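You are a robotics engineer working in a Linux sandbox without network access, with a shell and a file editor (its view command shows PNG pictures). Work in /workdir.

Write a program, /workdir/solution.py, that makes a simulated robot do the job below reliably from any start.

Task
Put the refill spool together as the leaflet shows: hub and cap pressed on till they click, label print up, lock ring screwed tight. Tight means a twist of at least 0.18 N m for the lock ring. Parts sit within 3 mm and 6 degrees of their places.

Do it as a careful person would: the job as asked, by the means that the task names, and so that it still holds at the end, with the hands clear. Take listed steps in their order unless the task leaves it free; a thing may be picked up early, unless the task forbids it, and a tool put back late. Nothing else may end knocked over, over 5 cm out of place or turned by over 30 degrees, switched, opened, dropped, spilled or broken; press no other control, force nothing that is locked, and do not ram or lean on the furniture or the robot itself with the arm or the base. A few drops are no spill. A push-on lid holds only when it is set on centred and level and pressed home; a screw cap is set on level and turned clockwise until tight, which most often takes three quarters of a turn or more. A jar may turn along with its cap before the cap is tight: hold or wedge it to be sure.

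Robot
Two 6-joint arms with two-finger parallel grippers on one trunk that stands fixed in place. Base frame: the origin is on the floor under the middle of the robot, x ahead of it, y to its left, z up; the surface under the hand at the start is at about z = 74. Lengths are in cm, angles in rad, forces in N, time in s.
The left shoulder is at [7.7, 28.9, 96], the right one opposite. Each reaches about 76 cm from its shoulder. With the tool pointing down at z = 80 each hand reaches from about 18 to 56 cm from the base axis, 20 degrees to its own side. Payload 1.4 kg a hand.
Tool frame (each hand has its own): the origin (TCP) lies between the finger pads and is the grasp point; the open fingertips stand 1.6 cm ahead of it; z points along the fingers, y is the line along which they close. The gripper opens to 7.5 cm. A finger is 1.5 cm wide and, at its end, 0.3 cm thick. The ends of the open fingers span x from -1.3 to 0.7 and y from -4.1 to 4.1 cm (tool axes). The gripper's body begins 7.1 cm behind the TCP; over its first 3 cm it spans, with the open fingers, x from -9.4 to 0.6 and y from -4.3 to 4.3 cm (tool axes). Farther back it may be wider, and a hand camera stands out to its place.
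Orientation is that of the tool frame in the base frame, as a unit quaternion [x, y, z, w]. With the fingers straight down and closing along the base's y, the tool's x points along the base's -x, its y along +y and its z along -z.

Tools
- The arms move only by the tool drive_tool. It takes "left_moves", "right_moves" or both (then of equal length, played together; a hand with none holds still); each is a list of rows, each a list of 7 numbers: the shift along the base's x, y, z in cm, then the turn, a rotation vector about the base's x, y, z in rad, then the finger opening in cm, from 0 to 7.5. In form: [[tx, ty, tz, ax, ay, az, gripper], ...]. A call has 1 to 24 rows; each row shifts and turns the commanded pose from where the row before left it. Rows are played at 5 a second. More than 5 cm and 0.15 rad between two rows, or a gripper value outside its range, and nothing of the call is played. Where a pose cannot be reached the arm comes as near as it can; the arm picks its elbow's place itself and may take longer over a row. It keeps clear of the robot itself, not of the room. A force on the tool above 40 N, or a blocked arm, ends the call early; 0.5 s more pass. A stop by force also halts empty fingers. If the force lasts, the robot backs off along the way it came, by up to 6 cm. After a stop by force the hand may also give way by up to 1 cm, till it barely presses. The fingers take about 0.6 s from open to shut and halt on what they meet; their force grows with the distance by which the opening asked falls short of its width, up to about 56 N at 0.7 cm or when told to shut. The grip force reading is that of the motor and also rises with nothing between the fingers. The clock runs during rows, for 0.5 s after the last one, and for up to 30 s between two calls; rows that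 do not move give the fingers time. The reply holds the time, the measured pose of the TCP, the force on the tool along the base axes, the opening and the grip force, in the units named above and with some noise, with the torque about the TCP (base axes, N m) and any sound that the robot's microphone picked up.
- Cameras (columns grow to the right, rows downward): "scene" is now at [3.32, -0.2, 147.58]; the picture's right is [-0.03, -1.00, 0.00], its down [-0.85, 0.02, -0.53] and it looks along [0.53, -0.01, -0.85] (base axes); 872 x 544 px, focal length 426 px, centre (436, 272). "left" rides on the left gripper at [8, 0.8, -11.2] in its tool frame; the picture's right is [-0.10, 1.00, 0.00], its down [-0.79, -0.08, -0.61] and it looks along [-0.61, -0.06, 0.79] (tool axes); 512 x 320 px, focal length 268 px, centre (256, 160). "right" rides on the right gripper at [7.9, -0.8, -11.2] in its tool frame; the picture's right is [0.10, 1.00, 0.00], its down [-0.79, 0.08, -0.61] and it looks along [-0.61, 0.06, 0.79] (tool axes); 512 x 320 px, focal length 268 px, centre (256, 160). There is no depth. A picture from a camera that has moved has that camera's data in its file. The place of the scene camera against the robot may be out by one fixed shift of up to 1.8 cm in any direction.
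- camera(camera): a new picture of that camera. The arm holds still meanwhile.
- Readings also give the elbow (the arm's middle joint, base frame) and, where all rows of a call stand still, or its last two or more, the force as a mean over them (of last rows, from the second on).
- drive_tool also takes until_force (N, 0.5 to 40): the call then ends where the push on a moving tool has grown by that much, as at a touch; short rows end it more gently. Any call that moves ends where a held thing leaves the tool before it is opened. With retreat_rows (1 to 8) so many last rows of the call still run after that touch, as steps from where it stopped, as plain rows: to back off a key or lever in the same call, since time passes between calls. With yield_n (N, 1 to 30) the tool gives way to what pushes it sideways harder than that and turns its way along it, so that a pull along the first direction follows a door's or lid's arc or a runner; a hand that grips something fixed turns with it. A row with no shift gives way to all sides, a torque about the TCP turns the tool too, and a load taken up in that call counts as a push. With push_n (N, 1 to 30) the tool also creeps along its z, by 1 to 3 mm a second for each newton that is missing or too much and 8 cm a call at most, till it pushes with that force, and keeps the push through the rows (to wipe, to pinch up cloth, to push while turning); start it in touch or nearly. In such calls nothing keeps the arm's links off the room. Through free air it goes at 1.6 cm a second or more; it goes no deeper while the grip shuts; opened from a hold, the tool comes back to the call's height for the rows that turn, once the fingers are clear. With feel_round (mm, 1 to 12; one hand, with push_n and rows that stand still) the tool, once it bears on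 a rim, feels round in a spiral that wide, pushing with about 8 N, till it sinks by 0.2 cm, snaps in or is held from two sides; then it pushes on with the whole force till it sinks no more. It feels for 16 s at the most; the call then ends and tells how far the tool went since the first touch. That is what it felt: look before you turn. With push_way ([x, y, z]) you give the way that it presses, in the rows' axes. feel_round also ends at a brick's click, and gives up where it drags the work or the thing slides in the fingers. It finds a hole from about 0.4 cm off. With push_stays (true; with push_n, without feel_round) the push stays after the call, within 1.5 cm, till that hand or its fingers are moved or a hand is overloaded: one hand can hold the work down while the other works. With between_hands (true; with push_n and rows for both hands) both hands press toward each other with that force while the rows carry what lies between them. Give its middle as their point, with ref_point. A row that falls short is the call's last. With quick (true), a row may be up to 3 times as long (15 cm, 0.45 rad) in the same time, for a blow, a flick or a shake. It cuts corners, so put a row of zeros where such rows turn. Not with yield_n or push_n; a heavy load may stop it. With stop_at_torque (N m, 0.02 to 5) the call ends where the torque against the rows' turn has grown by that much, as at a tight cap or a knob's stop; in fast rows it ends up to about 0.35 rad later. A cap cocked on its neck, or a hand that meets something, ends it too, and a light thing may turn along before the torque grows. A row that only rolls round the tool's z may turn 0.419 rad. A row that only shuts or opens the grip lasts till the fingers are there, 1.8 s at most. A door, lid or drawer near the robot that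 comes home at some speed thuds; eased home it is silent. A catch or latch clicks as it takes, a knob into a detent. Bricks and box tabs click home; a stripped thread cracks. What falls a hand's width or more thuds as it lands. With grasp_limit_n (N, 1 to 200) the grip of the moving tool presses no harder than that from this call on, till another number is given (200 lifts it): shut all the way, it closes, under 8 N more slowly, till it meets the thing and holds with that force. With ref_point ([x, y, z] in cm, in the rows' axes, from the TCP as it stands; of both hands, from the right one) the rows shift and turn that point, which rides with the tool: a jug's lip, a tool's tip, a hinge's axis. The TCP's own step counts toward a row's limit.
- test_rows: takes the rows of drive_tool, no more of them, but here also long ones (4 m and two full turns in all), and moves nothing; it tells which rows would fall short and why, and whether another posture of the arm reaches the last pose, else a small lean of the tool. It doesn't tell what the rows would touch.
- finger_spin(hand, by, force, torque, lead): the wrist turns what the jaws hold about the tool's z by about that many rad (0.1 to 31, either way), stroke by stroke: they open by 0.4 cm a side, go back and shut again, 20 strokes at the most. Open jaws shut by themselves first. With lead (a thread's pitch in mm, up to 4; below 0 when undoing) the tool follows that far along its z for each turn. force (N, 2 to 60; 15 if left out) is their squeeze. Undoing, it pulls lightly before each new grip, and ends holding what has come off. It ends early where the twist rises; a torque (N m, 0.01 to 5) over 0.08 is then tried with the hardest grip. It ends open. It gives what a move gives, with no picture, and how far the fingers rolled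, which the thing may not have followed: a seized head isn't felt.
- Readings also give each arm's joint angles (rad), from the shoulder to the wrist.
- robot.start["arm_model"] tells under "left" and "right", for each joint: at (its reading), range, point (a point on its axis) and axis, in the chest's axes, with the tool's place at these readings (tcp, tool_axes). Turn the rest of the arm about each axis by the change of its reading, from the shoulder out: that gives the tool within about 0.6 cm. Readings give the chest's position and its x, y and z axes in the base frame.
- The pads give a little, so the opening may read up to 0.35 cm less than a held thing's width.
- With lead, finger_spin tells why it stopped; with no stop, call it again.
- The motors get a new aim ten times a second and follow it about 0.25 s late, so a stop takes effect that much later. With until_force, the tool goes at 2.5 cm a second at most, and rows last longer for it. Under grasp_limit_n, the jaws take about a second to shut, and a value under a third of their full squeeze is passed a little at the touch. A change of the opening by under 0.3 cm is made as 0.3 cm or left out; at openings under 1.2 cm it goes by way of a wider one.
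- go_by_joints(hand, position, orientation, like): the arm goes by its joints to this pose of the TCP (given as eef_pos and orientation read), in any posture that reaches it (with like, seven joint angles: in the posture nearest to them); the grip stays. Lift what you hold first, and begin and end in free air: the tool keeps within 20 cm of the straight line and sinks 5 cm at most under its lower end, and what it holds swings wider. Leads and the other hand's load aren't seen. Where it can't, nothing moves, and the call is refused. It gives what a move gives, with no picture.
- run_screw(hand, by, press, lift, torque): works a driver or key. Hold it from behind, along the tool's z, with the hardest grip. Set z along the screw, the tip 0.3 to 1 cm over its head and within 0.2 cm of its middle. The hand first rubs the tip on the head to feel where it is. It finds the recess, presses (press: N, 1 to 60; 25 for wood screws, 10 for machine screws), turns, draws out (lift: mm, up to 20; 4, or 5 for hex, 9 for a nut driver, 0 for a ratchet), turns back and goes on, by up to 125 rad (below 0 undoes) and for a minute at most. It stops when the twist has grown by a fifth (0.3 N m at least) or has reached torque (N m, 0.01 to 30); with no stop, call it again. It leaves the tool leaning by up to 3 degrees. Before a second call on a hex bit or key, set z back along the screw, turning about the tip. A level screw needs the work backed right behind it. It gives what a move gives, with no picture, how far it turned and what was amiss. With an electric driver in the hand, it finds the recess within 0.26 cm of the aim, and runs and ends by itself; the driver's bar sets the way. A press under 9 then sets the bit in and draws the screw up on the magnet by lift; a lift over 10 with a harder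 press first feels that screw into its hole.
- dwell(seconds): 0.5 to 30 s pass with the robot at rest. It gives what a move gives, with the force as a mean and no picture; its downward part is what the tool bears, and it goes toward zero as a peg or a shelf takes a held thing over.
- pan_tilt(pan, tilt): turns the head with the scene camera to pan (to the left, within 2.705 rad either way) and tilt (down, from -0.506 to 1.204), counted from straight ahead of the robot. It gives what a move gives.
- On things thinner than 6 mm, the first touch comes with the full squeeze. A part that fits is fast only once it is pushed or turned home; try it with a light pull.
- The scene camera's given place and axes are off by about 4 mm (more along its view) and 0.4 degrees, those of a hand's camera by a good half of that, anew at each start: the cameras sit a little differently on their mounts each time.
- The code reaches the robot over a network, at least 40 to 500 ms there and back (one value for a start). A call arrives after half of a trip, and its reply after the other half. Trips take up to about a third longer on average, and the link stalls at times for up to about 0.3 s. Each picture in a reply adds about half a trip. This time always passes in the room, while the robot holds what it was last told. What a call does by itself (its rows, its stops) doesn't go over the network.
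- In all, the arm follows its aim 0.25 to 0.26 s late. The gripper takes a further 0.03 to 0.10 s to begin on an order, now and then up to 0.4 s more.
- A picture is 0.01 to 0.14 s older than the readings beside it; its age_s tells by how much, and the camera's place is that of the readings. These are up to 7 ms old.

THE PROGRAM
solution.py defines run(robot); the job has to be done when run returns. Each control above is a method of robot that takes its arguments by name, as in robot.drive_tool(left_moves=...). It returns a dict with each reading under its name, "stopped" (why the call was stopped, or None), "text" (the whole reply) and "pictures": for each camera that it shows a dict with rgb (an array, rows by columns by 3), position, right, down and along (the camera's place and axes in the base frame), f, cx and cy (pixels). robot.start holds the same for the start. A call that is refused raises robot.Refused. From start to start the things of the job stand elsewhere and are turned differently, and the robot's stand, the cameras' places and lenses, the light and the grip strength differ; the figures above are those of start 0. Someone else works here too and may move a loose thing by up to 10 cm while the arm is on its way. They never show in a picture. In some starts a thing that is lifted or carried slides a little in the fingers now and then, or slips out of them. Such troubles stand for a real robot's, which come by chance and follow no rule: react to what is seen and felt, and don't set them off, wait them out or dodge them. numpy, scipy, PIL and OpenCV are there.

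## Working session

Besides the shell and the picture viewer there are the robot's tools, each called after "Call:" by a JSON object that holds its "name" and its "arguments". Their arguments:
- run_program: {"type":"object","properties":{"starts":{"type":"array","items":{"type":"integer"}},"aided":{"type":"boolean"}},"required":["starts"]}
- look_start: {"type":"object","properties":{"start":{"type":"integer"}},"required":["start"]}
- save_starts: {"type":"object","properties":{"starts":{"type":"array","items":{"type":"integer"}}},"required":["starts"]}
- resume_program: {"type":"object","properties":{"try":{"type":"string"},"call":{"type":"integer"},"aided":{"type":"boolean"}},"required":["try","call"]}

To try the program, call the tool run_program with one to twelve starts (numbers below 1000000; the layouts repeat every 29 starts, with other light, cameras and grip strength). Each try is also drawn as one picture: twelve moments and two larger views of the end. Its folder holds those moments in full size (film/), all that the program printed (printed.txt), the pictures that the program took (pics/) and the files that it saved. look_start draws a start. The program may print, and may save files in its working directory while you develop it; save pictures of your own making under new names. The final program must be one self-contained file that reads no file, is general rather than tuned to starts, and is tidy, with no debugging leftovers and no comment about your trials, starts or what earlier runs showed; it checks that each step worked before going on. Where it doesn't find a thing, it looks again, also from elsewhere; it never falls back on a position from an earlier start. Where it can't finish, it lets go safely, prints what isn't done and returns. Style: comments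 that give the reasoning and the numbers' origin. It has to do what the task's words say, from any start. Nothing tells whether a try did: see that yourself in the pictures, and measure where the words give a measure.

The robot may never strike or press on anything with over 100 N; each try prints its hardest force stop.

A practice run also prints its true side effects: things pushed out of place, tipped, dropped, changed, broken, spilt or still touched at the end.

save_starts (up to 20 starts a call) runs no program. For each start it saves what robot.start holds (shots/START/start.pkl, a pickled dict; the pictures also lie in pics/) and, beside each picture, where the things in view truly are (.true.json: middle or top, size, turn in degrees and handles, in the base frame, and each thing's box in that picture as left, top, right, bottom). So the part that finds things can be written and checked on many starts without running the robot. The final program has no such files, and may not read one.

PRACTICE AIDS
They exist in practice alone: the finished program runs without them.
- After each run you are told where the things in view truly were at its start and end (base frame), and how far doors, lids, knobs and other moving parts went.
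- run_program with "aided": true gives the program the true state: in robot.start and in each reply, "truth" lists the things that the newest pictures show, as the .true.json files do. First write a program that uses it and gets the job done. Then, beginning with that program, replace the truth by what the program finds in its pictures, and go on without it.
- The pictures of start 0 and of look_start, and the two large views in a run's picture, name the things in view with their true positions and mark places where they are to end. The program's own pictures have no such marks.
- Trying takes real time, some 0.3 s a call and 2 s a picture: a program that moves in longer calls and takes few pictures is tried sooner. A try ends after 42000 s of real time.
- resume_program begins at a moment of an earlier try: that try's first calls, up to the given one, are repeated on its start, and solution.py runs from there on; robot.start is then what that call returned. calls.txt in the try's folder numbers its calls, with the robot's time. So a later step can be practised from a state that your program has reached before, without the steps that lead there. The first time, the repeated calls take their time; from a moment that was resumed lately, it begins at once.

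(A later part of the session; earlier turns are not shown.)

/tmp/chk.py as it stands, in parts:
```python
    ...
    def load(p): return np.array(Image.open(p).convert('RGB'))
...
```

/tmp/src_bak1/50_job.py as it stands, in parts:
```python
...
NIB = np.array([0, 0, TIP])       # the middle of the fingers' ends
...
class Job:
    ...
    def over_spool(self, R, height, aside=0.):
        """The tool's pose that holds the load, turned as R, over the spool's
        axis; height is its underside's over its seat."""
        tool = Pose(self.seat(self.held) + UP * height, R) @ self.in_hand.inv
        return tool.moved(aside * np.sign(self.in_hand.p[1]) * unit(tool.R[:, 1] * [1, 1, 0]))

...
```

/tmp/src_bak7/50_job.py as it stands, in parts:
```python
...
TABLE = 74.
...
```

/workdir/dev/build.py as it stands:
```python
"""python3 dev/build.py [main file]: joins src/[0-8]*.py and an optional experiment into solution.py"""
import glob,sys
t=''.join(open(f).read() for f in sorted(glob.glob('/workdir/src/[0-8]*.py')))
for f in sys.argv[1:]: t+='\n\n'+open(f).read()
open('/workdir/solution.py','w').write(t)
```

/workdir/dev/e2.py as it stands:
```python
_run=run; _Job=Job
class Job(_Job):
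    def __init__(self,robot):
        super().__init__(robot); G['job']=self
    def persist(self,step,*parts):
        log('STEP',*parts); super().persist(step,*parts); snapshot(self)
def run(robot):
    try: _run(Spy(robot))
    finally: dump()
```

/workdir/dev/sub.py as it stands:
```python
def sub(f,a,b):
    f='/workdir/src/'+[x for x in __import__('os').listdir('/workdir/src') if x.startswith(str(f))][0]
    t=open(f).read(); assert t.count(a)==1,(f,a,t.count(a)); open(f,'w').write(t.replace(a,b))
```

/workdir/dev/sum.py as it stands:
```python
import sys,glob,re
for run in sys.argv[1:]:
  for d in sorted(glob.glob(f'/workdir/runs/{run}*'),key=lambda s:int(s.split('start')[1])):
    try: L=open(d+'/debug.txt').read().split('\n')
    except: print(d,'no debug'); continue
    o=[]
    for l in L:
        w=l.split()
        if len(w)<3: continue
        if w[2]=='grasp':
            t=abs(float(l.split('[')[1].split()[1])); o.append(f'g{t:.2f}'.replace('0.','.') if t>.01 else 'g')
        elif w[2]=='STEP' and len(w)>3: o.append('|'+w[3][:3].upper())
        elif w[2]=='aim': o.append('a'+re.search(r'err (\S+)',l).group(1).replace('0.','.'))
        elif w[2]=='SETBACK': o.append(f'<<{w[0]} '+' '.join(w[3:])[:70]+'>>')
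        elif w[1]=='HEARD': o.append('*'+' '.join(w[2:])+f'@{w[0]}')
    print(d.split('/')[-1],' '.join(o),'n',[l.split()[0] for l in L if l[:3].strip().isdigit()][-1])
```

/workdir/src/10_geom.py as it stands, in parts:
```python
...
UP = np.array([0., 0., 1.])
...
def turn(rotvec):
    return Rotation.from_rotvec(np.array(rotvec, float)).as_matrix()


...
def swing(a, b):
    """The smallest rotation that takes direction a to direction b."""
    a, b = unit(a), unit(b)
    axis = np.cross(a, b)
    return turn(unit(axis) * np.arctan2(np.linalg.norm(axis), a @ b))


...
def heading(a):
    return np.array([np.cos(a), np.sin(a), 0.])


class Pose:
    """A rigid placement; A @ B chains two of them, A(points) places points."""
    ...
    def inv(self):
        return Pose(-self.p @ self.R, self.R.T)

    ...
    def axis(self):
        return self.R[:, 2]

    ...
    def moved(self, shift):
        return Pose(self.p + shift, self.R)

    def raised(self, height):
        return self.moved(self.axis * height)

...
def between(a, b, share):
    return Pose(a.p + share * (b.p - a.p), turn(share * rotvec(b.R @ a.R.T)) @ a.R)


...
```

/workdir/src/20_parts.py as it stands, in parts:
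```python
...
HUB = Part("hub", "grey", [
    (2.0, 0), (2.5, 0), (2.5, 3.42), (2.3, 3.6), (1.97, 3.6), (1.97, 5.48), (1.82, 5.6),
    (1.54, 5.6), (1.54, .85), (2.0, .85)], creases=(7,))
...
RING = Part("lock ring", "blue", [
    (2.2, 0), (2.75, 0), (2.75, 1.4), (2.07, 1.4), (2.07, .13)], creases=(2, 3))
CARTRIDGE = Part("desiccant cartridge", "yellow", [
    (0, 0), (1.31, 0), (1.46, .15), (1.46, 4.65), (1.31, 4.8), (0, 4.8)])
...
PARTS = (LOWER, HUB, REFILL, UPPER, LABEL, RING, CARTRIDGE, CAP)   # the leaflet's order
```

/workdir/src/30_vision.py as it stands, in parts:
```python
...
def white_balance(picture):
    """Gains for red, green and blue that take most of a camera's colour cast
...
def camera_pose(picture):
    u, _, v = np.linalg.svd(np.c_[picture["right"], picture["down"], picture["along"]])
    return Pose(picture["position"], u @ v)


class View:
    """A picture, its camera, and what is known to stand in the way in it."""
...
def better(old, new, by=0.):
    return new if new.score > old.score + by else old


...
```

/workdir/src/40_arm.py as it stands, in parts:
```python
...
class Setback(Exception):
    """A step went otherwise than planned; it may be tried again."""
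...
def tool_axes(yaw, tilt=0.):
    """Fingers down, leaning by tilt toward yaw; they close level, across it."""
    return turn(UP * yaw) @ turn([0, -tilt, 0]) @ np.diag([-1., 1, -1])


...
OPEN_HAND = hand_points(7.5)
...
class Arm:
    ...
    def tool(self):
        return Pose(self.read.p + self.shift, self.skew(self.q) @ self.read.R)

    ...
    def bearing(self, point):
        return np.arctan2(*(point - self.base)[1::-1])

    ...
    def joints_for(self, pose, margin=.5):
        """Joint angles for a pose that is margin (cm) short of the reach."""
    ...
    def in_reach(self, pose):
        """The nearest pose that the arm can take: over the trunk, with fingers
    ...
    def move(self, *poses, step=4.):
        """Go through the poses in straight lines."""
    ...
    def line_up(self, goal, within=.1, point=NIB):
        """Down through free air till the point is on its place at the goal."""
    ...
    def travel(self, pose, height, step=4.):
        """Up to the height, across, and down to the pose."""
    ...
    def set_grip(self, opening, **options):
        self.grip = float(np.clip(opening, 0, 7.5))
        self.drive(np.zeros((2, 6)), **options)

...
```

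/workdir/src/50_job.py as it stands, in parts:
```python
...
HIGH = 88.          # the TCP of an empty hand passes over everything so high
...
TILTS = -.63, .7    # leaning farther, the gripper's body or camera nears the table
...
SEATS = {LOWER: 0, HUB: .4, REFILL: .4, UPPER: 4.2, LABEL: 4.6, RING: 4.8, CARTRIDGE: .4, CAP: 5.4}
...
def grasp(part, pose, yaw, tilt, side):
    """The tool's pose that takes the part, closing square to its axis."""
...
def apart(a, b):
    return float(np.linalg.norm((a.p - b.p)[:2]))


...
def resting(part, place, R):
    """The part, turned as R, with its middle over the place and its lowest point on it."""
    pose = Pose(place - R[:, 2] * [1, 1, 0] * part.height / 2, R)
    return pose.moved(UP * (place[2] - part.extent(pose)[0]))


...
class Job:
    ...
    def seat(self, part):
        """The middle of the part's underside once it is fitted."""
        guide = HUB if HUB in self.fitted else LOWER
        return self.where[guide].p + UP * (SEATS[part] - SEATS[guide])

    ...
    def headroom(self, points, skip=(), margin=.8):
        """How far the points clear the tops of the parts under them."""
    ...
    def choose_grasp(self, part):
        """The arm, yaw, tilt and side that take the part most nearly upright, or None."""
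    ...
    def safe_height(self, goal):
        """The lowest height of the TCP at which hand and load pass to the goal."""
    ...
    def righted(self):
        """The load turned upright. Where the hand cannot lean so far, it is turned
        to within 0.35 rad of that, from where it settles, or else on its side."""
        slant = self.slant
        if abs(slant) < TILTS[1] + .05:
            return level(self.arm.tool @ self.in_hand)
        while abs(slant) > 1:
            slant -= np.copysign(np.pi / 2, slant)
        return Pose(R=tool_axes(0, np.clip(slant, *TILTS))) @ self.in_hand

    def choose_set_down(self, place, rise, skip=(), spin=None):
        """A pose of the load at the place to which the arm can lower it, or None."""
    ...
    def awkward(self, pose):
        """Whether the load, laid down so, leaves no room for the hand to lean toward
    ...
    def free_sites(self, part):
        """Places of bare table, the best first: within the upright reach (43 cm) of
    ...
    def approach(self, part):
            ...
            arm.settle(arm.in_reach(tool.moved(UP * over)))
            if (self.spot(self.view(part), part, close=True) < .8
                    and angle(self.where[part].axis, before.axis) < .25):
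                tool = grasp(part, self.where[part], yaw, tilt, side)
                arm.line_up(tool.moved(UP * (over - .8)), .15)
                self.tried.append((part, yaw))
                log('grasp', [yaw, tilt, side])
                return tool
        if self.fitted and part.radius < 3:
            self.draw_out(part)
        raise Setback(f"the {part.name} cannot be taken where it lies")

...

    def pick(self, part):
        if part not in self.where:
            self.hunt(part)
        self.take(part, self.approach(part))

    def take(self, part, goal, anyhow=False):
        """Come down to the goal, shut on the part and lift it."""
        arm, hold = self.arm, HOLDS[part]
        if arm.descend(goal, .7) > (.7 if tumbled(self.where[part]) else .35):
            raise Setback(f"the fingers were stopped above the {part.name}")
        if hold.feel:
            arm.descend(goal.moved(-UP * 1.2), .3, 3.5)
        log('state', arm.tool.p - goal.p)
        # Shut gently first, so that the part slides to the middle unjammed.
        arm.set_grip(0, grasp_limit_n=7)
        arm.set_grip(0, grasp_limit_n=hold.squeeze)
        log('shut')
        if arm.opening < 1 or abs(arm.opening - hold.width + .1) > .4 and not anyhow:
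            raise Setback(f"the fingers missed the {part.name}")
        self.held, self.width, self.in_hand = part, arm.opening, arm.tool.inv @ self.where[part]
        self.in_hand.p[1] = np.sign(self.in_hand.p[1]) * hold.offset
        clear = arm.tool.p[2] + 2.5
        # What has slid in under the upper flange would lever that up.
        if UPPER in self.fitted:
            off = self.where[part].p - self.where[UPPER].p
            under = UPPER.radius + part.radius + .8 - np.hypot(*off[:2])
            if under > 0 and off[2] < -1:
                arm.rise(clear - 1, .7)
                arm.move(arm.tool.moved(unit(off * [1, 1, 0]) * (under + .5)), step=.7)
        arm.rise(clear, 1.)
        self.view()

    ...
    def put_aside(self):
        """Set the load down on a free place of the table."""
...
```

View /tmp/z.png

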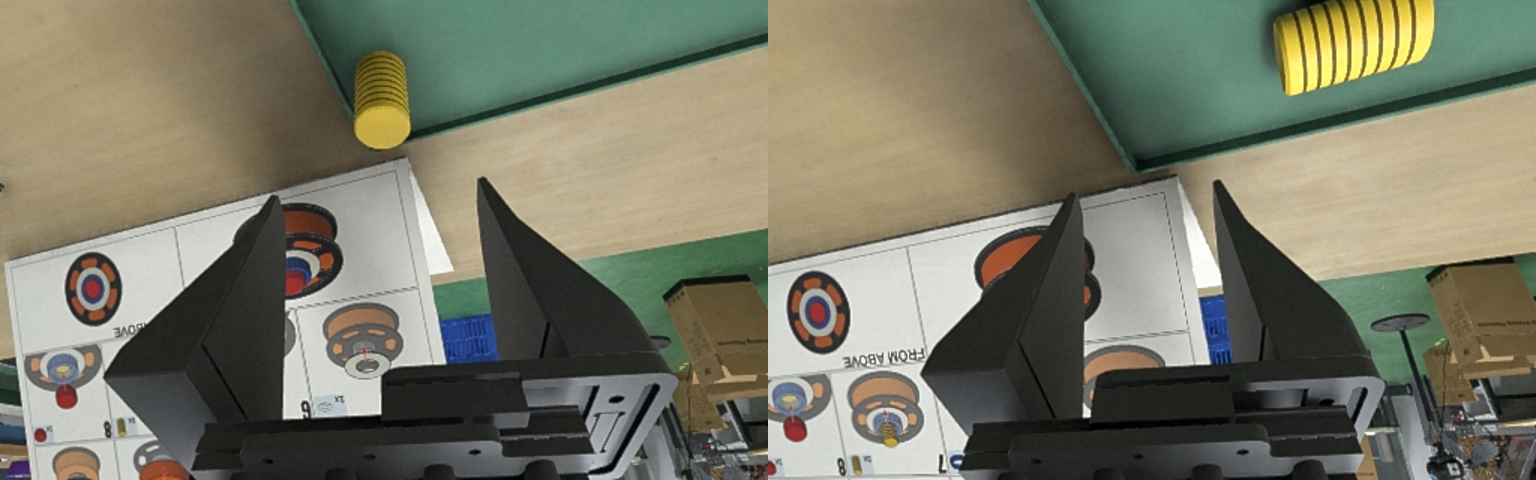

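```bash
cd /workdir && cat > /tmp/ed.py <<'E'
exec(open('dev/sub.py').read())
t=open('src/50_job.py').read()
a=t.index('        if self.fitted and part.radius < 3:\n            self.draw_out'); b=t.index('    def pick(self, part):')
t=t[:a]+'''        if part.radius < 3 and moved < 1.5:     # the last two looks agree on its place
            self.retrieve(part)
        raise Setback(f"the {part.name} cannot be taken where it lies")

    def retrieve(self, part):
        """A small part that lies against the spool, or crosswise at the end of the reach,
        allows no proper grasp. It is pinched anyhow, best by its ends, and set down better."""
        arm, pose = self.arm, self.where[part]
        middle = np.r_[pose.raised(part.height / 2).p[:2], TABLE + 1.6]
        ways = product(arm.bearing(middle) + np.arange(-2.1, 2.11, .15), np.linspace(0, TILTS[1], 6))
        for yaw, tilt in sorted(ways, key=lambda way: abs(heading(way[0]) @ pose.axis) + .3 * way[1]):
            R = tool_axes(yaw, tilt)
            goal = Pose(middle + .6 * R[:, 2] - R @ NIB, R)
            if (self.headroom(goal(OPEN_HAND), [part]) > .3
                    and arm.joints_for(goal.moved(UP * 3)) is not None
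                    and arm.joints_for(goal) is not None):
                log('retrieve', [yaw, tilt])
                arm.grip = 7.5
                arm.travel(arm.in_reach(goal.moved(UP * 7)), HIGH)
                arm.line_up(goal.moved(UP * 5), .2)
                self.take(part, goal, anyhow=True)
                return self.put_aside()

'''+t[b:]
open('src/50_job.py','w').write(t)
sub(50,'''        self.in_hand.p[1] = np.sign(self.in_hand.p[1]) * hold.offset
''','''        if not anyhow:      # the fingers have pushed it to the middle between them
            self.in_hand.p[1] = np.sign(self.in_hand.p[1]) * hold.offset
''')
sub(50,'''        slant = self.slant
        if abs(slant) < TILTS[1] + .05:
''','''        slant = self.slant
        if abs(self.in_hand.axis[1]) > .5:      # held by its ends, it stays on its side
            return self.arm.tool @ self.in_hand
        if abs(slant) < TILTS[1] + .05:
''')
E
python3 /tmp/ed.py
cat > dev/e8.py <<'E'
# topple test (aided only): parts are let go crosswise far out, or near the spool
_bring=Job.bring_over; DONE=set()
def bring(self,part,spin=None):
    st=self.robot.start; seed=int(abs(st['left_eef_pos'][0]*100))
    natural=abs(st['pictures']['left']['position'][1]-48.99)<.05 or not st.get('truth')
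    if not natural and part not in DONE and (part is CARTRIDGE or part is HUB and seed%3==0 or part is RING and seed%3==1):
        DONE.add(part); arm=self.arm; rng=np.random.default_rng(seed+PARTS.index(part))
        far=part is HUB or part is CARTRIDGE and rng.random()<.6
        if far:
            way=heading(arm.bearing(arm.tool.p))
            for s in (rng.choice([-1,1])*np.array([1,-1])):
                g=Pose(arm.tool.p+UP*.5,turn(way*.7*s)@tool_axes(arm.bearing(arm.tool.p),.45))
                if arm.joints_for(g,0) is not None: break
            arm.move(arm.in_reach(g),step=1.5)
        else:
            R=self.choose_set_down(self.seat(part),5,self.fitted,spin).R
            top=max(SEATS[p]+p.height for p in self.fitted)-SEATS[part]
            goal=self.over_spool(R,top+3); h=self.safe_height(goal); d=apart(arm.tool,goal)
            g=between(arm.tool,goal,max(1-rng.uniform(7.2,9)/d,0)); g=Pose(np.r_[g.p[:2],h],g.R)
            arm.travel(arm.in_reach(g),h,2.5)
        arm.set_grip(arm.opening+1.5); arm.set_grip(0)
        log('DROP',part,far)
        raise Setback('test drop')
    return _bring(self,part,spin)
Job.bring_over=bring
_r8=run
def run(robot):
    _r8(robot)
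    raise SystemError('test build, not for handing in')
E
cat > /tmp/t.py <<'E'
exec(open('/workdir/dev/lib.py').read())
def log(*a): print(*a)
st=pickle.load(open('/workdir/shots/12/start.pkl','rb'))
class R: start=st
job=Job(R); arm=job.arm
pic=st['pictures']['scene']; job.table=View(pic,camera_pose(pic),white_balance(pic))
for p in PARTS[:6]: job.where[p]=Pose([34,-3.3,74+SEATS[p]]); job.fitted.append(p)
for mid,ax in (((60.3,25.3),(0,1,0)),((63,30),(.2,1,0)),((36.7,5.8),(.96,-.28,0)),((26,0),(.3,1,0))):
    job.where[CARTRIDGE]=resting(CARTRIDGE,np.r_[mid,74.4],swing(UP,ax))
    print(mid,job.choose_grasp(CARTRIDGE))
    arm.travel=lambda *a:None; arm.line_up=lambda *a:None
    def take(part,goal,anyhow):
        job.held=part; job.in_hand=goal.inv@job.where[part]; arm.read=goal; arm.q=arm.joints_for(goal); arm.opening=4.8; print(' goal',goal.p,job.in_hand.axis)
    def aside():
        for site in job.free_sites(CARTRIDGE):
            p=job.choose_set_down(site,4)
            if p and not job.awkward(p): print(' site',site,p.axis); break
        job.held=None
    job.take=take; job.put_aside=aside; job.retrieve(CARTRIDGE)
E
python3 /tmp/t.py
```

```text
(60.3, 25.3) None
retrieve [np.float64(0.06347623313075283), np.float64(0.27999999999999997)]
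 goal [60.02420092 25.28246976 76.56105544] [-0.06096322  0.99798606  0.01753024]
 site [33.  13.5 74. ] [-0.44252044  0.89675842  0.        ]
(63, 30) None
retrieve [np.float64(-0.15017543859469257), np.float64(0.41999999999999993)]
 goal [62.59682895 30.06100569 76.51308894] [-0.04310015  0.99888534  0.01924734]
 site [33.  13.5 74. ] [-0.39953705  0.91671705  0.        ]
(36.7, 5.8) None
retrieve [np.float64(1.2822494368412793), np.float64(0.0)]
 goal [36.7  5.8 76.6] [-0.00475276 -0.99998871 -0.        ]
 site [33.  13.5 74. ] [-0.52593742  0.85052327  0.        ]
(26, 0) None
```

```bash
cd /workdir; python3 dev/build.py dev/dbg.py dev/e2.py dev/e8.py && python3 -c "import ast;ast.parse(open('/workdir/solution.py').read())"
```

```text
(no output)
```

Call:
{"name": "run_program", "arguments": {"starts": [215,78,79,80,81,82,83,84,85,86,87,88], "aided": true}}

```text
start 215: the program crashed; ended at 951 s after 732 calls; force stops 0; side effects: none; picture: runs/047_start215/film.png
truly, at the start (base frame, cm): lower flange middle [47.3, 1.0, 74.6], turned -176.0 degrees; filament refill middle [56.4, 32.6, 76.2], turned -90.0 degrees; upper flange middle [53.7, -24.0, 76.4], turned -78.0 degrees; label ring middle [46.3, -37.9, 76.3], turned -78.0 degrees; desiccant cartridge middle [60.9, 17.3, 76.8], turned -5.0 degrees; refill hub middle [45.1, 23.3, 77.2], turned -57.0 degrees; lock ring middle [42.5, -29.7, 75.1], turned -16.0 degrees; hub cap middle [58.0, -43.7, 74.9], turned 42.0 degrees; flange tray middle [50.8, -29.5, 75.1], turned -78.0 degrees; near end flap middle [40.0, 68.5, 74.1], turned to 150.0 degrees (shut 0.0, open 170.0); refill tray middle [53.4, 28.1, 74.6], turned -90.0 degrees
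truly, at the end (base frame, cm): lower flange middle [34.0, -3.9, 74.6], turned -103.0 degrees; filament refill middle [34.0, -4.0, 76.2], turned -147.0 degrees; upper flange middle [34.0, -4.0, 78.4], turned -47.0 degrees; label ring middle [34.0, -3.9, 78.7], turned -36.0 degrees; desiccant cartridge middle [34.0, -3.8, 76.8], turned -39.0 degrees; refill hub middle [34.0, -3.9, 77.2], turned -108.0 degrees; lock ring middle [34.0, -3.9, 79.5], turned 15.0 degrees; hub cap middle [34.0, -3.9, 80.3], turned -155.0 degrees; near end flap middle [40.0, 68.5, 74.1], turned to 150.0 degrees (shut 0.0, open 170.0); flange tray middle [50.8, -29.5, 75.1], turned -78.0 degrees; refill tray middle [53.5, 28.1, 74.6], turned -90.0 degrees
truly, parts that move: near end flap turns from 0 (shut) to 170 (open) degrees: 150 at the start, 150 to 150 on the way, 150 at the end
Trying again: the right arm was stopped: stopped in row 1 (right hand): the held thing left the tool; the commanded pose is now the measured one.
Trying again: the left arm was stopped: stopped in row 5 (left hand): the held thing left the tool; the commanded pose is now the measured one.
Trying again: the right arm was stopped: stopped in row 4 (right hand): the held thing left the tool; the commanded pose is now the measured one.
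The spool is put together.
Traceback (most recent call last):
  File "solution.py", line 2125, in run
    raise SystemError('test build, not for handing in')
SystemError: test build, not for handing in

start 78: the program crashed; ended at 1186 s after 882 calls; force stops 0; side effects: none; picture: runs/047_start78/film.png
truly, at the start (base frame, cm): lower flange middle [53.1, 3.1, 74.6], turned 113.0 degrees; filament refill middle [59.6, 30.2, 76.2], turned -180.0 degrees; upper flange middle [55.7, -27.5, 76.4], turned -88.0 degrees; label ring middle [45.9, -39.9, 76.3], turned -88.0 degrees; desiccant cartridge middle [63.9, 19.7, 76.8], turned 130.0 degrees; refill hub middle [45.4, 25.4, 77.2], turned 115.0 degrees; lock ring middle [44.0, -11.9, 74.7], turned -103.0 degrees; hub cap middle [54.1, -43.3, 75.3], turned -31.0 degrees; refill tray middle [53.5, 28.8, 74.6], turned -91.0 degrees; flange tray middle [51.8, -32.5, 75.1], turned -88.0 degrees
truly, at the end (base frame, cm): lower flange middle [33.9, 2.6, 74.6], turned -26.0 degrees; filament refill middle [34.0, 2.7, 76.2], turned 164.0 degrees; upper flange middle [34.0, 2.6, 78.4], turned -30.0 degrees; label ring middle [34.0, 2.6, 78.7], turned -48.0 degrees; refill hub middle [33.9, 2.6, 77.2], turned 50.0 degrees; lock ring middle [33.9, 2.6, 79.5], turned 85.0 degrees; hub cap middle [33.9, 2.6, 80.3], turned 125.0 degrees; near end flap middle [40.0, 73.5, 74.1], turned to 150.0 degrees (shut 0.0, open 170.0); flange tray middle [51.9, -32.5, 75.1], turned -88.0 degrees; refill tray middle [53.5, 28.8, 74.6], turned -91.0 degrees
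truly, parts that move: near end flap turns from 0 (shut) to 170 (open) degrees: 150 at the start, 150 to 150 on the way, 150 at the end
Trying again: test drop.
Trying again: test drop.
Trying again: the fingers missed the desiccant cartridge.
The spool is put together.
Traceback (most recent call last):
  File "solution.py", line 2125, in run
    raise SystemError('test build, not for handing in')
SystemError: test build, not for handing in

start 79: the program crashed; ended at 1094 s after 763 calls; force stops 0; side effects: none; picture: runs/047_start79/film.png
truly, at the start (base frame, cm): lower flange middle [46.8, 8.4, 74.6], turned 148.0 degrees; filament refill middle [54.8, 43.0, 76.2], turned -90.0 degrees; upper flange middle [54.2, -14.8, 76.4], turned -93.0 degrees; label ring middle [43.3, -26.2, 76.3], turned -93.0 degrees; desiccant cartridge middle [49.5, 29.9, 76.8], turned -155.0 degrees; refill hub middle [42.7, 39.9, 77.2], turned 72.0 degrees; lock ring middle [40.5, -17.7, 75.1], turned -147.0 degrees; hub cap middle [59.9, -28.7, 75.3], turned 68.0 degrees; refill tray middle [50.7, 40.9, 74.6], turned -90.0 degrees; flange tray middle [49.9, -19.3, 75.1], turned -93.0 degrees; refill spool leaflet middle [77.5, 10.3, 87.3], turned -89.0 degrees
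truly, at the end (base frame, cm): lower flange middle [34.1, 4.2, 74.6], turned 134.0 degrees; filament refill middle [34.2, 4.2, 76.2], turned -142.0 degrees; upper flange middle [34.1, 4.2, 78.4], turned -48.0 degrees; label ring middle [34.1, 4.2, 78.7], turned -50.0 degrees; refill hub middle [34.1, 4.2, 77.2], turned 15.0 degrees; lock ring middle [34.1, 4.2, 79.5], turned -113.0 degrees; hub cap middle [34.1, 4.2, 80.3], turned 120.0 degrees; refill tray middle [50.7, 40.9, 74.6], turned -90.0 degrees; near end flap middle [40.0, 83.5, 74.1], turned to 150.0 degrees (shut 0.0, open 170.0)
truly, parts that move: near end flap turns from 0 (shut) to 170 (open) degrees: 150 at the start, 150 to 150 on the way, 150 at the end
Trying again: the left arm was stopped: stopped in row 4 (left hand): the held thing left the tool; the commanded pose is now the measured one.
Trying again: test drop.
The spool is put together.
Traceback (most recent call last):
  File "solution.py", line 2125, in run
    raise SystemError('test build, not for handing in')
SystemError: test build, not for handing in

start 80: the program crashed; ended at 1498 s after 1099 calls; force stops 0; side effects: none; picture: runs/047_start80/film.png
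truly, at the start (base frame, cm): lower flange middle [48.3, 10.4, 74.6], turned 93.0 degrees; filament refill middle [55.3, 41.8, 76.2], turned -1.0 degrees; upper flange middle [56.0, -15.7, 76.4], turned -90.0 degrees; label ring middle [45.8, -27.7, 76.3], turned -90.0 degrees; desiccant cartridge middle [55.2, 27.0, 76.8], turned -44.0 degrees; refill hub middle [41.7, 43.6, 77.2], turned 153.0 degrees; lock ring middle [34.8, -16.0, 74.7], turned -51.0 degrees; hub cap middle [54.1, -31.6, 75.3], turned -25.0 degrees; refill tray middle [51.2, 39.1, 74.6], turned -96.0 degrees; flange tray middle [52.0, -20.5, 75.1], turned -90.0 degrees; refill spool leaflet middle [77.3, 9.8, 87.3], turned -89.0 degrees
truly, at the end (base frame, cm): lower flange middle [33.7, 4.8, 74.6], turned 77.0 degrees; filament refill middle [33.7, 4.9, 76.2], turned -30.0 degrees; upper flange middle [33.8, 4.8, 78.4], turned 18.0 degrees; label ring middle [33.7, 4.8, 78.7], turned -46.0 degrees; refill hub middle [33.7, 4.8, 77.2], turned 85.0 degrees; lock ring middle [33.7, 4.8, 79.5], turned -70.0 degrees; hub cap middle [33.7, 4.8, 80.3], turned 112.0 degrees; refill tray middle [51.2, 39.1, 74.6], turned -96.0 degrees; near end flap middle [40.0, 83.5, 74.1], turned to 150.0 degrees (shut 0.0, open 170.0)
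truly, parts that move: near end flap turns from 0 (shut) to 170 (open) degrees: 150 at the start, 150 to 150 on the way, 150 at the end
Trying again: test drop.
Trying again: test drop.
Trying again: the desiccant cartridge cannot be taken where it lies.
Trying again: the desiccant cartridge does not slide on.
The spool is put together.
Traceback (most recent call last):
  File "solution.py", line 2125, in run
    raise SystemError('test build, not for handing in')
SystemError: test build, not for handing in

start 81: the program crashed; ended at 1820 s after 887 calls; force stops 0; side effects: none; picture: runs/047_start81/film.png
truly, at the start (base frame, cm): lower flange middle [51.8, 7.5, 74.6], turned -37.0 degrees; filament refill middle [53.4, 38.7, 76.2], turned -91.0 degrees; upper flange middle [56.0, -20.7, 76.4], turned -90.0 degrees; label ring middle [45.8, -32.7, 76.3], turned -90.0 degrees; desiccant cartridge middle [66.4, 31.3, 76.4], turned -144.0 degrees; refill hub middle [41.7, 30.4, 77.2], turned 125.0 degrees; lock ring middle [28.9, -15.0, 74.7], turned 25.0 degrees; hub cap middle [52.2, -40.6, 75.2], turned 5.0 degrees; flange tray middle [52.0, -25.5, 75.1], turned -90.0 degrees; refill tray middle [50.3, 34.2, 74.6], turned -91.0 degrees
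truly, at the end (base frame, cm): lower flange middle [37.2, 1.1, 74.6], turned -75.0 degrees; filament refill middle [37.2, 1.2, 76.2], turned -157.0 degrees; upper flange middle [37.2, 1.1, 78.4], turned -19.0 degrees; label ring middle [37.2, 1.0, 78.7], turned -63.0 degrees; desiccant cartridge middle [37.3, 1.1, 79.5], turned -53.0 degrees; refill hub middle [37.2, 1.1, 77.2], turned 42.0 degrees; lock ring middle [37.2, 1.1, 79.5], turned 10.0 degrees; hub cap middle [52.2, -40.6, 75.2], turned 5.0 degrees; refill tray middle [50.3, 34.2, 74.6], turned -92.0 degrees; near end flap middle [40.0, 78.5, 74.1], turned to 150.0 degrees (shut 0.0, open 170.0); flange tray middle [52.0, -25.5, 75.1], turned -90.0 degrees
truly, parts that move: near end flap turns from 0 (shut) to 170 (open) degrees: 150 at the start, 150 to 150 on the way, 150 at the end; left side flap turns from 0 (shut) to 170 (open) degrees: 150 at the start, 150 to 150 on the way, 150 at the end
Trying again: test drop.
Trying again: test drop.
Trying again: the desiccant cartridge is nowhere to be seen.
Trying again: the desiccant cartridge is not in sight.
Trying again: the desiccant cartridge is nowhere to be seen.
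Trying again: the desiccant cartridge cannot be taken where it lies.
Trying again: the desiccant cartridge is not in sight.
Trying again: the desiccant cartridge is not in sight.
Not done: desiccant cartridge, cap; the desiccant cartridge has not come to sit on its place.
Traceback (most recent call last):
  File "solution.py", line 2125, in run
    raise SystemError('test build, not for handing in')
SystemError: test build, not for handing in

start 82: the program crashed; ended at 1275 s after 816 calls; force stops 0; side effects: none; picture: runs/047_start82/film.png
truly, at the start (base frame, cm): lower flange middle [47.8, -4.2, 74.6], turned -180.0 degrees; filament refill middle [56.0, 34.5, 76.2], turned -25.0 degrees; upper flange middle [54.8, -29.2, 76.4], turned -100.0 degrees; label ring middle [42.7, -39.2, 76.3], turned -100.0 degrees; desiccant cartridge middle [53.9, 18.5, 76.8], turned -46.0 degrees; refill hub middle [43.1, 24.8, 77.2], turned -90.0 degrees; lock ring middle [36.5, -19.1, 74.7], turned -121.0 degrees; hub cap middle [59.4, -42.8, 75.4], turned -152.0 degrees; refill tray middle [51.2, 27.8, 74.6], turned -81.0 degrees; flange tray middle [50.1, -33.2, 75.1], turned -100.0 degrees
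truly, at the end (base frame, cm): lower flange middle [33.2, -4.3, 74.6], turned -106.0 degrees; filament refill middle [33.1, -4.3, 76.2], turned -78.0 degrees; upper flange middle [33.3, -4.2, 78.4], turned -49.0 degrees; label ring middle [33.2, -4.3, 78.7], turned -61.0 degrees; desiccant cartridge middle [33.3, -4.3, 76.8], turned -12.0 degrees; refill hub middle [33.2, -4.3, 77.2], turned -145.0 degrees; lock ring middle [33.2, -4.3, 79.5], turned -95.0 degrees; hub cap middle [33.2, -4.3, 80.3], turned -89.0 degrees; near end flap middle [40.0, 73.5, 74.1], turned to 150.0 degrees (shut 0.0, open 170.0); flange tray middle [50.1, -33.2, 75.1], turned -100.0 degrees; refill tray middle [51.3, 27.8, 74.6], turned -81.0 degrees
truly, parts that move: near end flap turns from 0 (shut) to 170 (open) degrees: 150 at the start, 150 to 150 on the way, 150 at the end
Trying again: test drop.
Trying again: test drop.
The spool is put together.
Traceback (most recent call last):
  File "solution.py", line 2125, in run
    raise SystemError('test build, not for handing in')
SystemError: test build, not for handing in

start 83: the program crashed; ended at 1335 s after 863 calls; force stops 0; side effects: none; picture: runs/047_start83/film.png
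truly, at the start (base frame, cm): lower flange middle [52.1, -7.6, 74.6], turned 80.0 degrees; filament refill middle [62.3, 29.7, 76.2], turned 95.0 degrees; upper flange middle [57.1, -31.6, 76.4], turned -72.0 degrees; label ring middle [51.0, -46.1, 76.3], turned -72.0 degrees; refill hub middle [48.1, 28.2, 77.2], turned -158.0 degrees; lock ring middle [36.0, -30.4, 74.7], turned 126.0 degrees; hub cap middle [60.1, -43.7, 75.3], turned 145.0 degrees; flange tray middle [54.7, -37.4, 75.1], turned -72.0 degrees; refill tray middle [56.6, 26.8, 74.6], turned -86.0 degrees
truly, at the end (base frame, cm): lower flange middle [34.9, -4.6, 74.6], turned 173.0 degrees; filament refill middle [34.8, -4.6, 76.2], turned 114.0 degrees; upper flange middle [34.8, -4.6, 78.4], turned -136.0 degrees; label ring middle [34.8, -4.6, 78.7], turned -154.0 degrees; desiccant cartridge middle [34.9, -4.7, 76.8], turned 51.0 degrees; lock ring middle [34.9, -4.6, 79.5], turned 24.0 degrees; hub cap middle [34.9, -4.6, 80.3], turned -164.0 degrees; near end flap middle [45.0, 68.5, 74.1], turned to 150.0 degrees (shut 0.0, open 170.0); flange tray middle [54.8, -37.4, 75.1], turned -72.0 degrees
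truly, parts that move: near end flap turns from 0 (shut) to 170 (open) degrees: 150 at the start, 150 to 150 on the way, 150 at the end
Trying again: test drop.
The spool is put together.
Traceback (most recent call last):
  File "solution.py", line 2125, in run
    raise SystemError('test build, not for handing in')
SystemError: test build, not for handing in

start 84: the program crashed; ended at 1070 s after 804 calls; force stops 0; side effects: none; picture: runs/047_start84/film.png
truly, at the start (base frame, cm): lower flange middle [47.7, 7.7, 74.6], turned -2.0 degrees; filament refill middle [51.1, 41.9, 76.2], turned -177.0 degrees; upper flange middle [55.3, -16.4, 76.4], turned -85.0 degrees; label ring middle [46.0, -29.2, 76.3], turned -85.0 degrees; desiccant cartridge middle [52.1, 27.9, 76.8], turned 29.0 degrees; refill hub middle [44.2, 27.5, 77.2], turned -87.0 degrees; lock ring middle [44.0, -19.1, 75.1], turned 42.0 degrees; hub cap middle [57.1, -39.6, 74.9], turned 86.0 degrees; flange tray middle [51.6, -21.5, 75.1], turned -85.0 degrees; refill tray middle [50.7, 35.4, 74.6], turned -87.0 degrees
truly, at the end (base frame, cm): lower flange middle [32.9, 2.6, 74.6], turned 7.0 degrees; filament refill middle [32.9, 2.7, 76.2], turned 101.0 degrees; upper flange middle [32.9, 2.6, 78.4], turned -53.0 degrees; label ring middle [32.9, 2.5, 78.7], turned -60.0 degrees; refill hub middle [32.9, 2.6, 77.2], turned -145.0 degrees; lock ring middle [32.9, 2.6, 79.5], turned 57.0 degrees; hub cap middle [32.9, 2.6, 80.3], turned -130.0 degrees; near end flap middle [40.0, 78.5, 74.1], turned to 150.0 degrees (shut 0.0, open 170.0); refill tray middle [50.7, 35.4, 74.6], turned -87.0 degrees; flange tray middle [51.7, -21.5, 75.1], turned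 -85.0 degrees
truly, parts that move: near end flap turns from 0 (shut) to 170 (open) degrees: 150 at the start, 150 to 150 on the way, 150 at the end
Trying again: test drop.
Trying again: the cap does not slide on.
The spool is put together.
Traceback (most recent call last):
  File "solution.py", line 2125, in run
    raise SystemError('test build, not for handing in')
SystemError: test build, not for handing in

start 85: the program crashed; ended at 1110 s after 800 calls; force stops 0; side effects: none; picture: runs/047_start85/film.png
truly, at the start (base frame, cm): lower flange middle [52.7, 2.0, 74.6], turned -179.0 degrees; filament refill middle [54.1, 48.7, 76.2], turned 11.0 degrees; upper flange middle [55.7, -18.2, 76.4], turned -87.0 degrees; label ring middle [46.2, -30.7, 76.3], turned -87.0 degrees; desiccant cartridge middle [61.3, 37.3, 76.8], turned -122.0 degrees; refill hub middle [32.7, 30.8, 76.8], turned -36.0 degrees; lock ring middle [39.6, -2.3, 74.7], turned 152.0 degrees; hub cap middle [59.4, -33.3, 75.3], turned -81.0 degrees; refill tray middle [52.5, 41.7, 74.6], turned -88.0 degrees; flange tray middle [52.0, -23.2, 75.1], turned -87.0 degrees
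truly, at the end (base frame, cm): lower flange middle [33.3, 10.2, 74.6], turned 174.0 degrees; filament refill middle [33.2, 10.3, 76.2], turned -17.0 degrees; upper flange middle [33.2, 10.2, 78.4], turned -69.0 degrees; label ring middle [33.2, 10.3, 78.7], turned -40.0 degrees; refill hub middle [33.3, 10.2, 77.2], turned -78.0 degrees; lock ring middle [33.3, 10.2, 79.5], turned -160.0 degrees; hub cap middle [33.3, 10.2, 80.3], turned -21.0 degrees; refill tray middle [52.5, 41.7, 74.6], turned -88.0 degrees; flange tray middle [52.0, -23.2, 75.1], turned -87.0 degrees; near end flap middle [40.0, 83.5, 74.1], turned to 150.0 degrees (shut 0.0, open 170.0)
truly, parts that move: near end flap turns from 0 (shut) to 170 (open) degrees: 150 at the start, 150 to 150 on the way, 150 at the end
Trying again: test drop.
Trying again: the desiccant cartridge cannot be taken where it lies.
The spool is put together.
Traceback (most recent call last):
  File "solution.py", line 2125, in run
    raise SystemError('test build, not for handing in')
SystemError: test build, not for handing in

start 86: the program crashed; ended at 1287 s after 766 calls; force stops 0; side effects: none; picture: runs/047_start86/film.png
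truly, at the start (base frame, cm): lower flange middle [46.6, 7.8, 74.6], turned -144.0 degrees; filament refill middle [53.2, 42.0, 76.2], turned -160.0 degrees; upper flange middle [55.6, -24.3, 76.4], turned -91.0 degrees; label ring middle [45.2, -36.2, 76.3], turned -91.0 degrees; desiccant cartridge middle [54.9, 26.9, 76.8], turned -141.0 degrees; refill hub middle [32.4, 31.4, 76.8], turned 91.0 degrees; lock ring middle [34.3, -8.8, 74.7], turned 125.0 degrees; hub cap middle [58.1, -36.1, 75.3], turned 171.0 degrees; flange tray middle [51.5, -29.1, 75.1], turned -91.0 degrees; refill tray middle [53.3, 36.3, 74.6], turned -90.0 degrees
truly, at the end (base frame, cm): lower flange middle [33.2, 7.4, 74.6], turned -160.0 degrees; filament refill middle [33.2, 7.5, 76.2], turned 140.0 degrees; upper flange middle [33.2, 7.5, 78.4], turned -41.0 degrees; label ring middle [33.2, 7.4, 78.7], turned -33.0 degrees; desiccant cartridge middle [33.2, 7.4, 76.8], turned 80.0 degrees; refill hub middle [33.2, 7.4, 77.2], turned 23.0 degrees; lock ring middle [33.2, 7.4, 79.5], turned 136.0 degrees; hub cap middle [33.2, 7.4, 80.3], turned -101.0 degrees; refill tray middle [53.3, 36.3, 74.6], turned -90.0 degrees; near end flap middle [40.0, 78.5, 74.1], turned to 150.0 degrees (shut 0.0, open 170.0); flange tray middle [51.5, -29.1, 75.1], turned -91.0 degrees
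truly, parts that move: near end flap turns from 0 (shut) to 170 (open) degrees: 150 at the start, 150 to 150 on the way, 150 at the end
Trying again: test drop.
Trying again: test drop.
The spool is put together.
Traceback (most recent call last):
  File "solution.py", line 2125, in run
    raise SystemError('test build, not for handing in')
SystemError: test build, not for handing in

start 87: the program crashed; ended at 1246 s after 778 calls; force stops 0; side effects: none; picture: runs/047_start87/film.png
truly, at the start (base frame, cm): lower flange middle [49.5, 4.4, 74.6], turned -85.0 degrees; filament refill middle [55.0, 38.2, 76.2], turned -91.0 degrees; upper flange middle [56.2, -20.4, 76.4], turned -94.0 degrees; label ring middle [45.3, -31.7, 76.3], turned -94.0 degrees; desiccant cartridge middle [54.4, 22.0, 76.8], turned 5.0 degrees; refill hub middle [44.0, 32.1, 77.2], turned 135.0 degrees; lock ring middle [43.4, -22.7, 75.1], turned 89.0 degrees; hub cap middle [53.2, -30.6, 75.3], turned 91.0 degrees; flange tray middle [51.9, -25.0, 75.1], turned -94.0 degrees; refill tray middle [51.9, 33.7, 74.6], turned -91.0 degrees
truly, at the end (base frame, cm): lower flange middle [32.8, -0.7, 74.6], turned -74.0 degrees; filament refill middle [32.8, -0.8, 76.2], turned -154.0 degrees; upper flange middle [32.7, -0.8, 78.4], turned -81.0 degrees; label ring middle [32.7, -0.8, 78.7], turned -78.0 degrees; desiccant cartridge middle [32.7, -0.8, 76.8], turned -18.0 degrees; lock ring middle [32.8, -0.7, 79.5], turned 87.0 degrees; hub cap middle [32.8, -0.7, 80.3], turned 144.0 degrees; refill tray middle [51.9, 33.7, 74.6], turned -91.0 degrees; near end flap middle [40.0, 78.5, 74.1], turned to 150.0 degrees (shut 0.0, open 170.0); flange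 tray middle [51.9, -25.0, 75.1], turned -94.0 degrees
truly, parts that move: near end flap turns from 0 (shut) to 170 (open) degrees: 150 at the start, 150 to 150 on the way, 150 at the end
Trying again: test drop.
The spool is put together.
Traceback (most recent call last):
  File "solution.py", line 2125, in run
    raise SystemError('test build, not for handing in')
SystemError: test build, not for handing in

start 88: the program crashed; ended at 1450 s after 843 calls; force stops 0; side effects: none; picture: runs/047_start88/film.png
truly, at the start (base frame, cm): lower flange middle [51.5, 14.3, 74.6], turned 171.0 degrees; filament refill middle [61.9, 42.9, 76.2], turned -88.0 degrees; upper flange middle [61.5, -18.7, 76.4], turned -89.0 degrees; label ring middle [51.5, -30.9, 76.3], turned -89.0 degrees; refill hub middle [48.2, 38.2, 77.2], turned -24.0 degrees; lock ring middle [43.3, -3.0, 74.7], turned 154.0 degrees; hub cap middle [61.1, -34.6, 75.3], turned -53.0 degrees; refill tray middle [56.1, 41.4, 74.6], turned -87.0 degrees; flange tray middle [57.6, -23.6, 75.1], turned -89.0 degrees
truly, at the end (base frame, cm): lower flange middle [32.2, 6.4, 74.6], turned 149.0 degrees; filament refill middle [32.2, 6.4, 76.2], turned -138.0 degrees; upper flange middle [32.1, 6.5, 78.4], turned 25.0 degrees; label ring middle [32.2, 6.5, 78.7], turned -38.0 degrees; refill hub middle [32.2, 6.4, 77.2], turned -75.0 degrees; lock ring middle [32.2, 6.4, 79.5], turned 166.0 degrees; hub cap middle [32.2, 6.4, 80.3], turned -92.0 degrees; refill tray middle [56.1, 41.4, 74.6], turned -87.0 degrees; near end flap middle [45.0, 83.5, 74.1], turned to 150.0 degrees (shut 0.0, open 170.0)
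truly, parts that move: near end flap turns from 0 (shut) to 170 (open) degrees: 150 at the start, 150 to 150 on the way, 150 at the end
Trying again: test drop.
Trying again: the desiccant cartridge cannot be taken where it lies.
Trying again: the fingers missed the cap.
Trying again: the fingers missed the cap.
The spool is put together.
Traceback (most recent call last):
  File "solution.py", line 2125, in run
    raise SystemError('test build, not for handing in')
SystemError: test build, not for handing in
```

```bash
cd /workdir && cp /tmp/solution_045.py solution.py; python3 dev/sum.py 047
```

```text
047_start78 |LOW g.14 |HUB g a.23 *snap@102 |REF g a.15 |UPP g a.06 |LAB g a.04 |LOC g <<265 test drop>> g a.18 g.70 g.70 g a.04 |DES g.42 <<688 test drop>> g.49 <<716 the fingers missed the desiccant cartridge>> g.42 a.08 |CAP g a.13 *snap@872 n 872
047_start79 |LOW g |HUB g a.08 *snap@101 |REF g <<136 the left arm was stopped: stopped in row 4 (left hand): the held thing>> g a.16 |UPP g a.27 |LAB g a.11 |LOC g a.05 |DES g <<539 test drop>> g.07 g.70 g a.06 |CAP g.28 a.04 *snap@752 n 752
047_start80 |LOW g |HUB g a.13 *snap@107 |REF g a.21 |UPP g a.09 |LAB g a.05 |LOC g <<283 test drop>> g.07 g.70 g a.11 |DES g <<657 test drop>> <<719 the desiccant cartridge cannot be taken where it lies>> g.70 g a1.27 a1.39 a1.43 a1.52 a1.59 <<904 the desiccant cartridge does not slide on>> g.70 g a.29 |CAP g a.20 *snap@1089 n 1089
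047_start81 |LOW g.35 |HUB g <<94 test drop>> g a.13 *snap@144 |REF g a.18 |UPP g a.08 |LAB g a.04 |LOC g a.03 |DES g.56 <<571 test drop>> <<629 the desiccant cartridge is nowhere to be seen>> <<644 the desiccant cartridge is not in sight>> <<702 the desiccant cartridge is nowhere to be seen>> <<762 the desiccant cartridge cannot be taken where it lies>> <<772 the desiccant cartridge is not in sight>> <<788 the desiccant cartridge is not in sight>> g.70 g a.07 <<881 the desiccant cartridge has not come to sit on its place>> n 881
047_start82 |LOW g |HUB g <<91 test drop>> g.56 g.63 g a.13 *snap@209 |REF g a.12 |UPP g a.16 |LAB g a.12 |LOC g a.07 |DES g <<614 test drop>> g.49 g.70 g a.06 |CAP g.35 a.07 *snap@807 n 807
047_start83 |LOW g |HUB g a.15 *snap@114 |REF g a.31 |UPP g a.12 |LAB g a.10 |LOC g a.12 *pop@329 *snap@484 |DES g.28 <<639 test drop>> g.14 g.70 g a.08 |CAP g.35 a.05 *snap@853 n 853
047_start84 |LOW g |HUB g a.08 *snap@96 |REF g a.17 |UPP g a.17 |LAB g a.15 |LOC g a.19 |DES g <<521 test drop>> g.70 g a.03 |CAP g a.40 a.49 a.47 a.47 a.36 <<718 the cap does not slide on>> g a.24 *snap@794 n 794
047_start85 |LOW g.28 |HUB g a.05 *snap@96 |REF g a.09 |UPP g a.41 |LAB g a.22 |LOC g a.14 |DES g.35 <<515 test drop>> <<574 the desiccant cartridge cannot be taken where it lies>> g.70 g a.22 a1.25 a.15 |CAP g.21 a.04 *snap@791 n 791
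047_start86 |LOW g |HUB g <<92 test drop>> g.70 g a.02 *snap@179 |REF g a.28 |UPP g a.06 |LAB g a.09 |LOC g a.16 |DES g <<595 test drop>> g.70 g a.09 |CAP g a.25 *snap@753 n 759
047_start87 |LOW g |HUB g a.19 *snap@123 |REF g a.29 |UPP g a.21 |LAB g a.08 |LOC g a.13 *pop@385 *snap@389 |DES g <<552 test drop>> g.14 g.70 g a.06 |CAP g a.09 *snap@767 n 767
047_start88 |LOW g |HUB g a.03 *snap@103 |REF g.42 a.18 |UPP g a.06 |LAB g a.11 |LOC g a.07 |DES g <<535 test drop>> <<601 the desiccant cartridge cannot be taken where it lies>> g.56 g.70 g a.10 |CAP g.28 <<749 the fingers missed the cap>> g.14 <<770 the fingers missed the cap>> g a.08 *snap@834 n 834
047_start215 |LOW g <<52 the right arm was stopped: stopped in row 1 (right hand): the held thi>> g |HUB g a.06 *snap@138 |REF g <<168 the left arm was stopped: stopped in row 5 (left hand): the held thing>> g a.16 |UPP g <<252 the right arm was stopped: stopped in row 4 (right hand): the held thi>> g.21 a.20 |LAB g a.10 |LOC g a.13 |DES g.42 a.03 |CAP g.07 a.09 *snap@721 n 721
```

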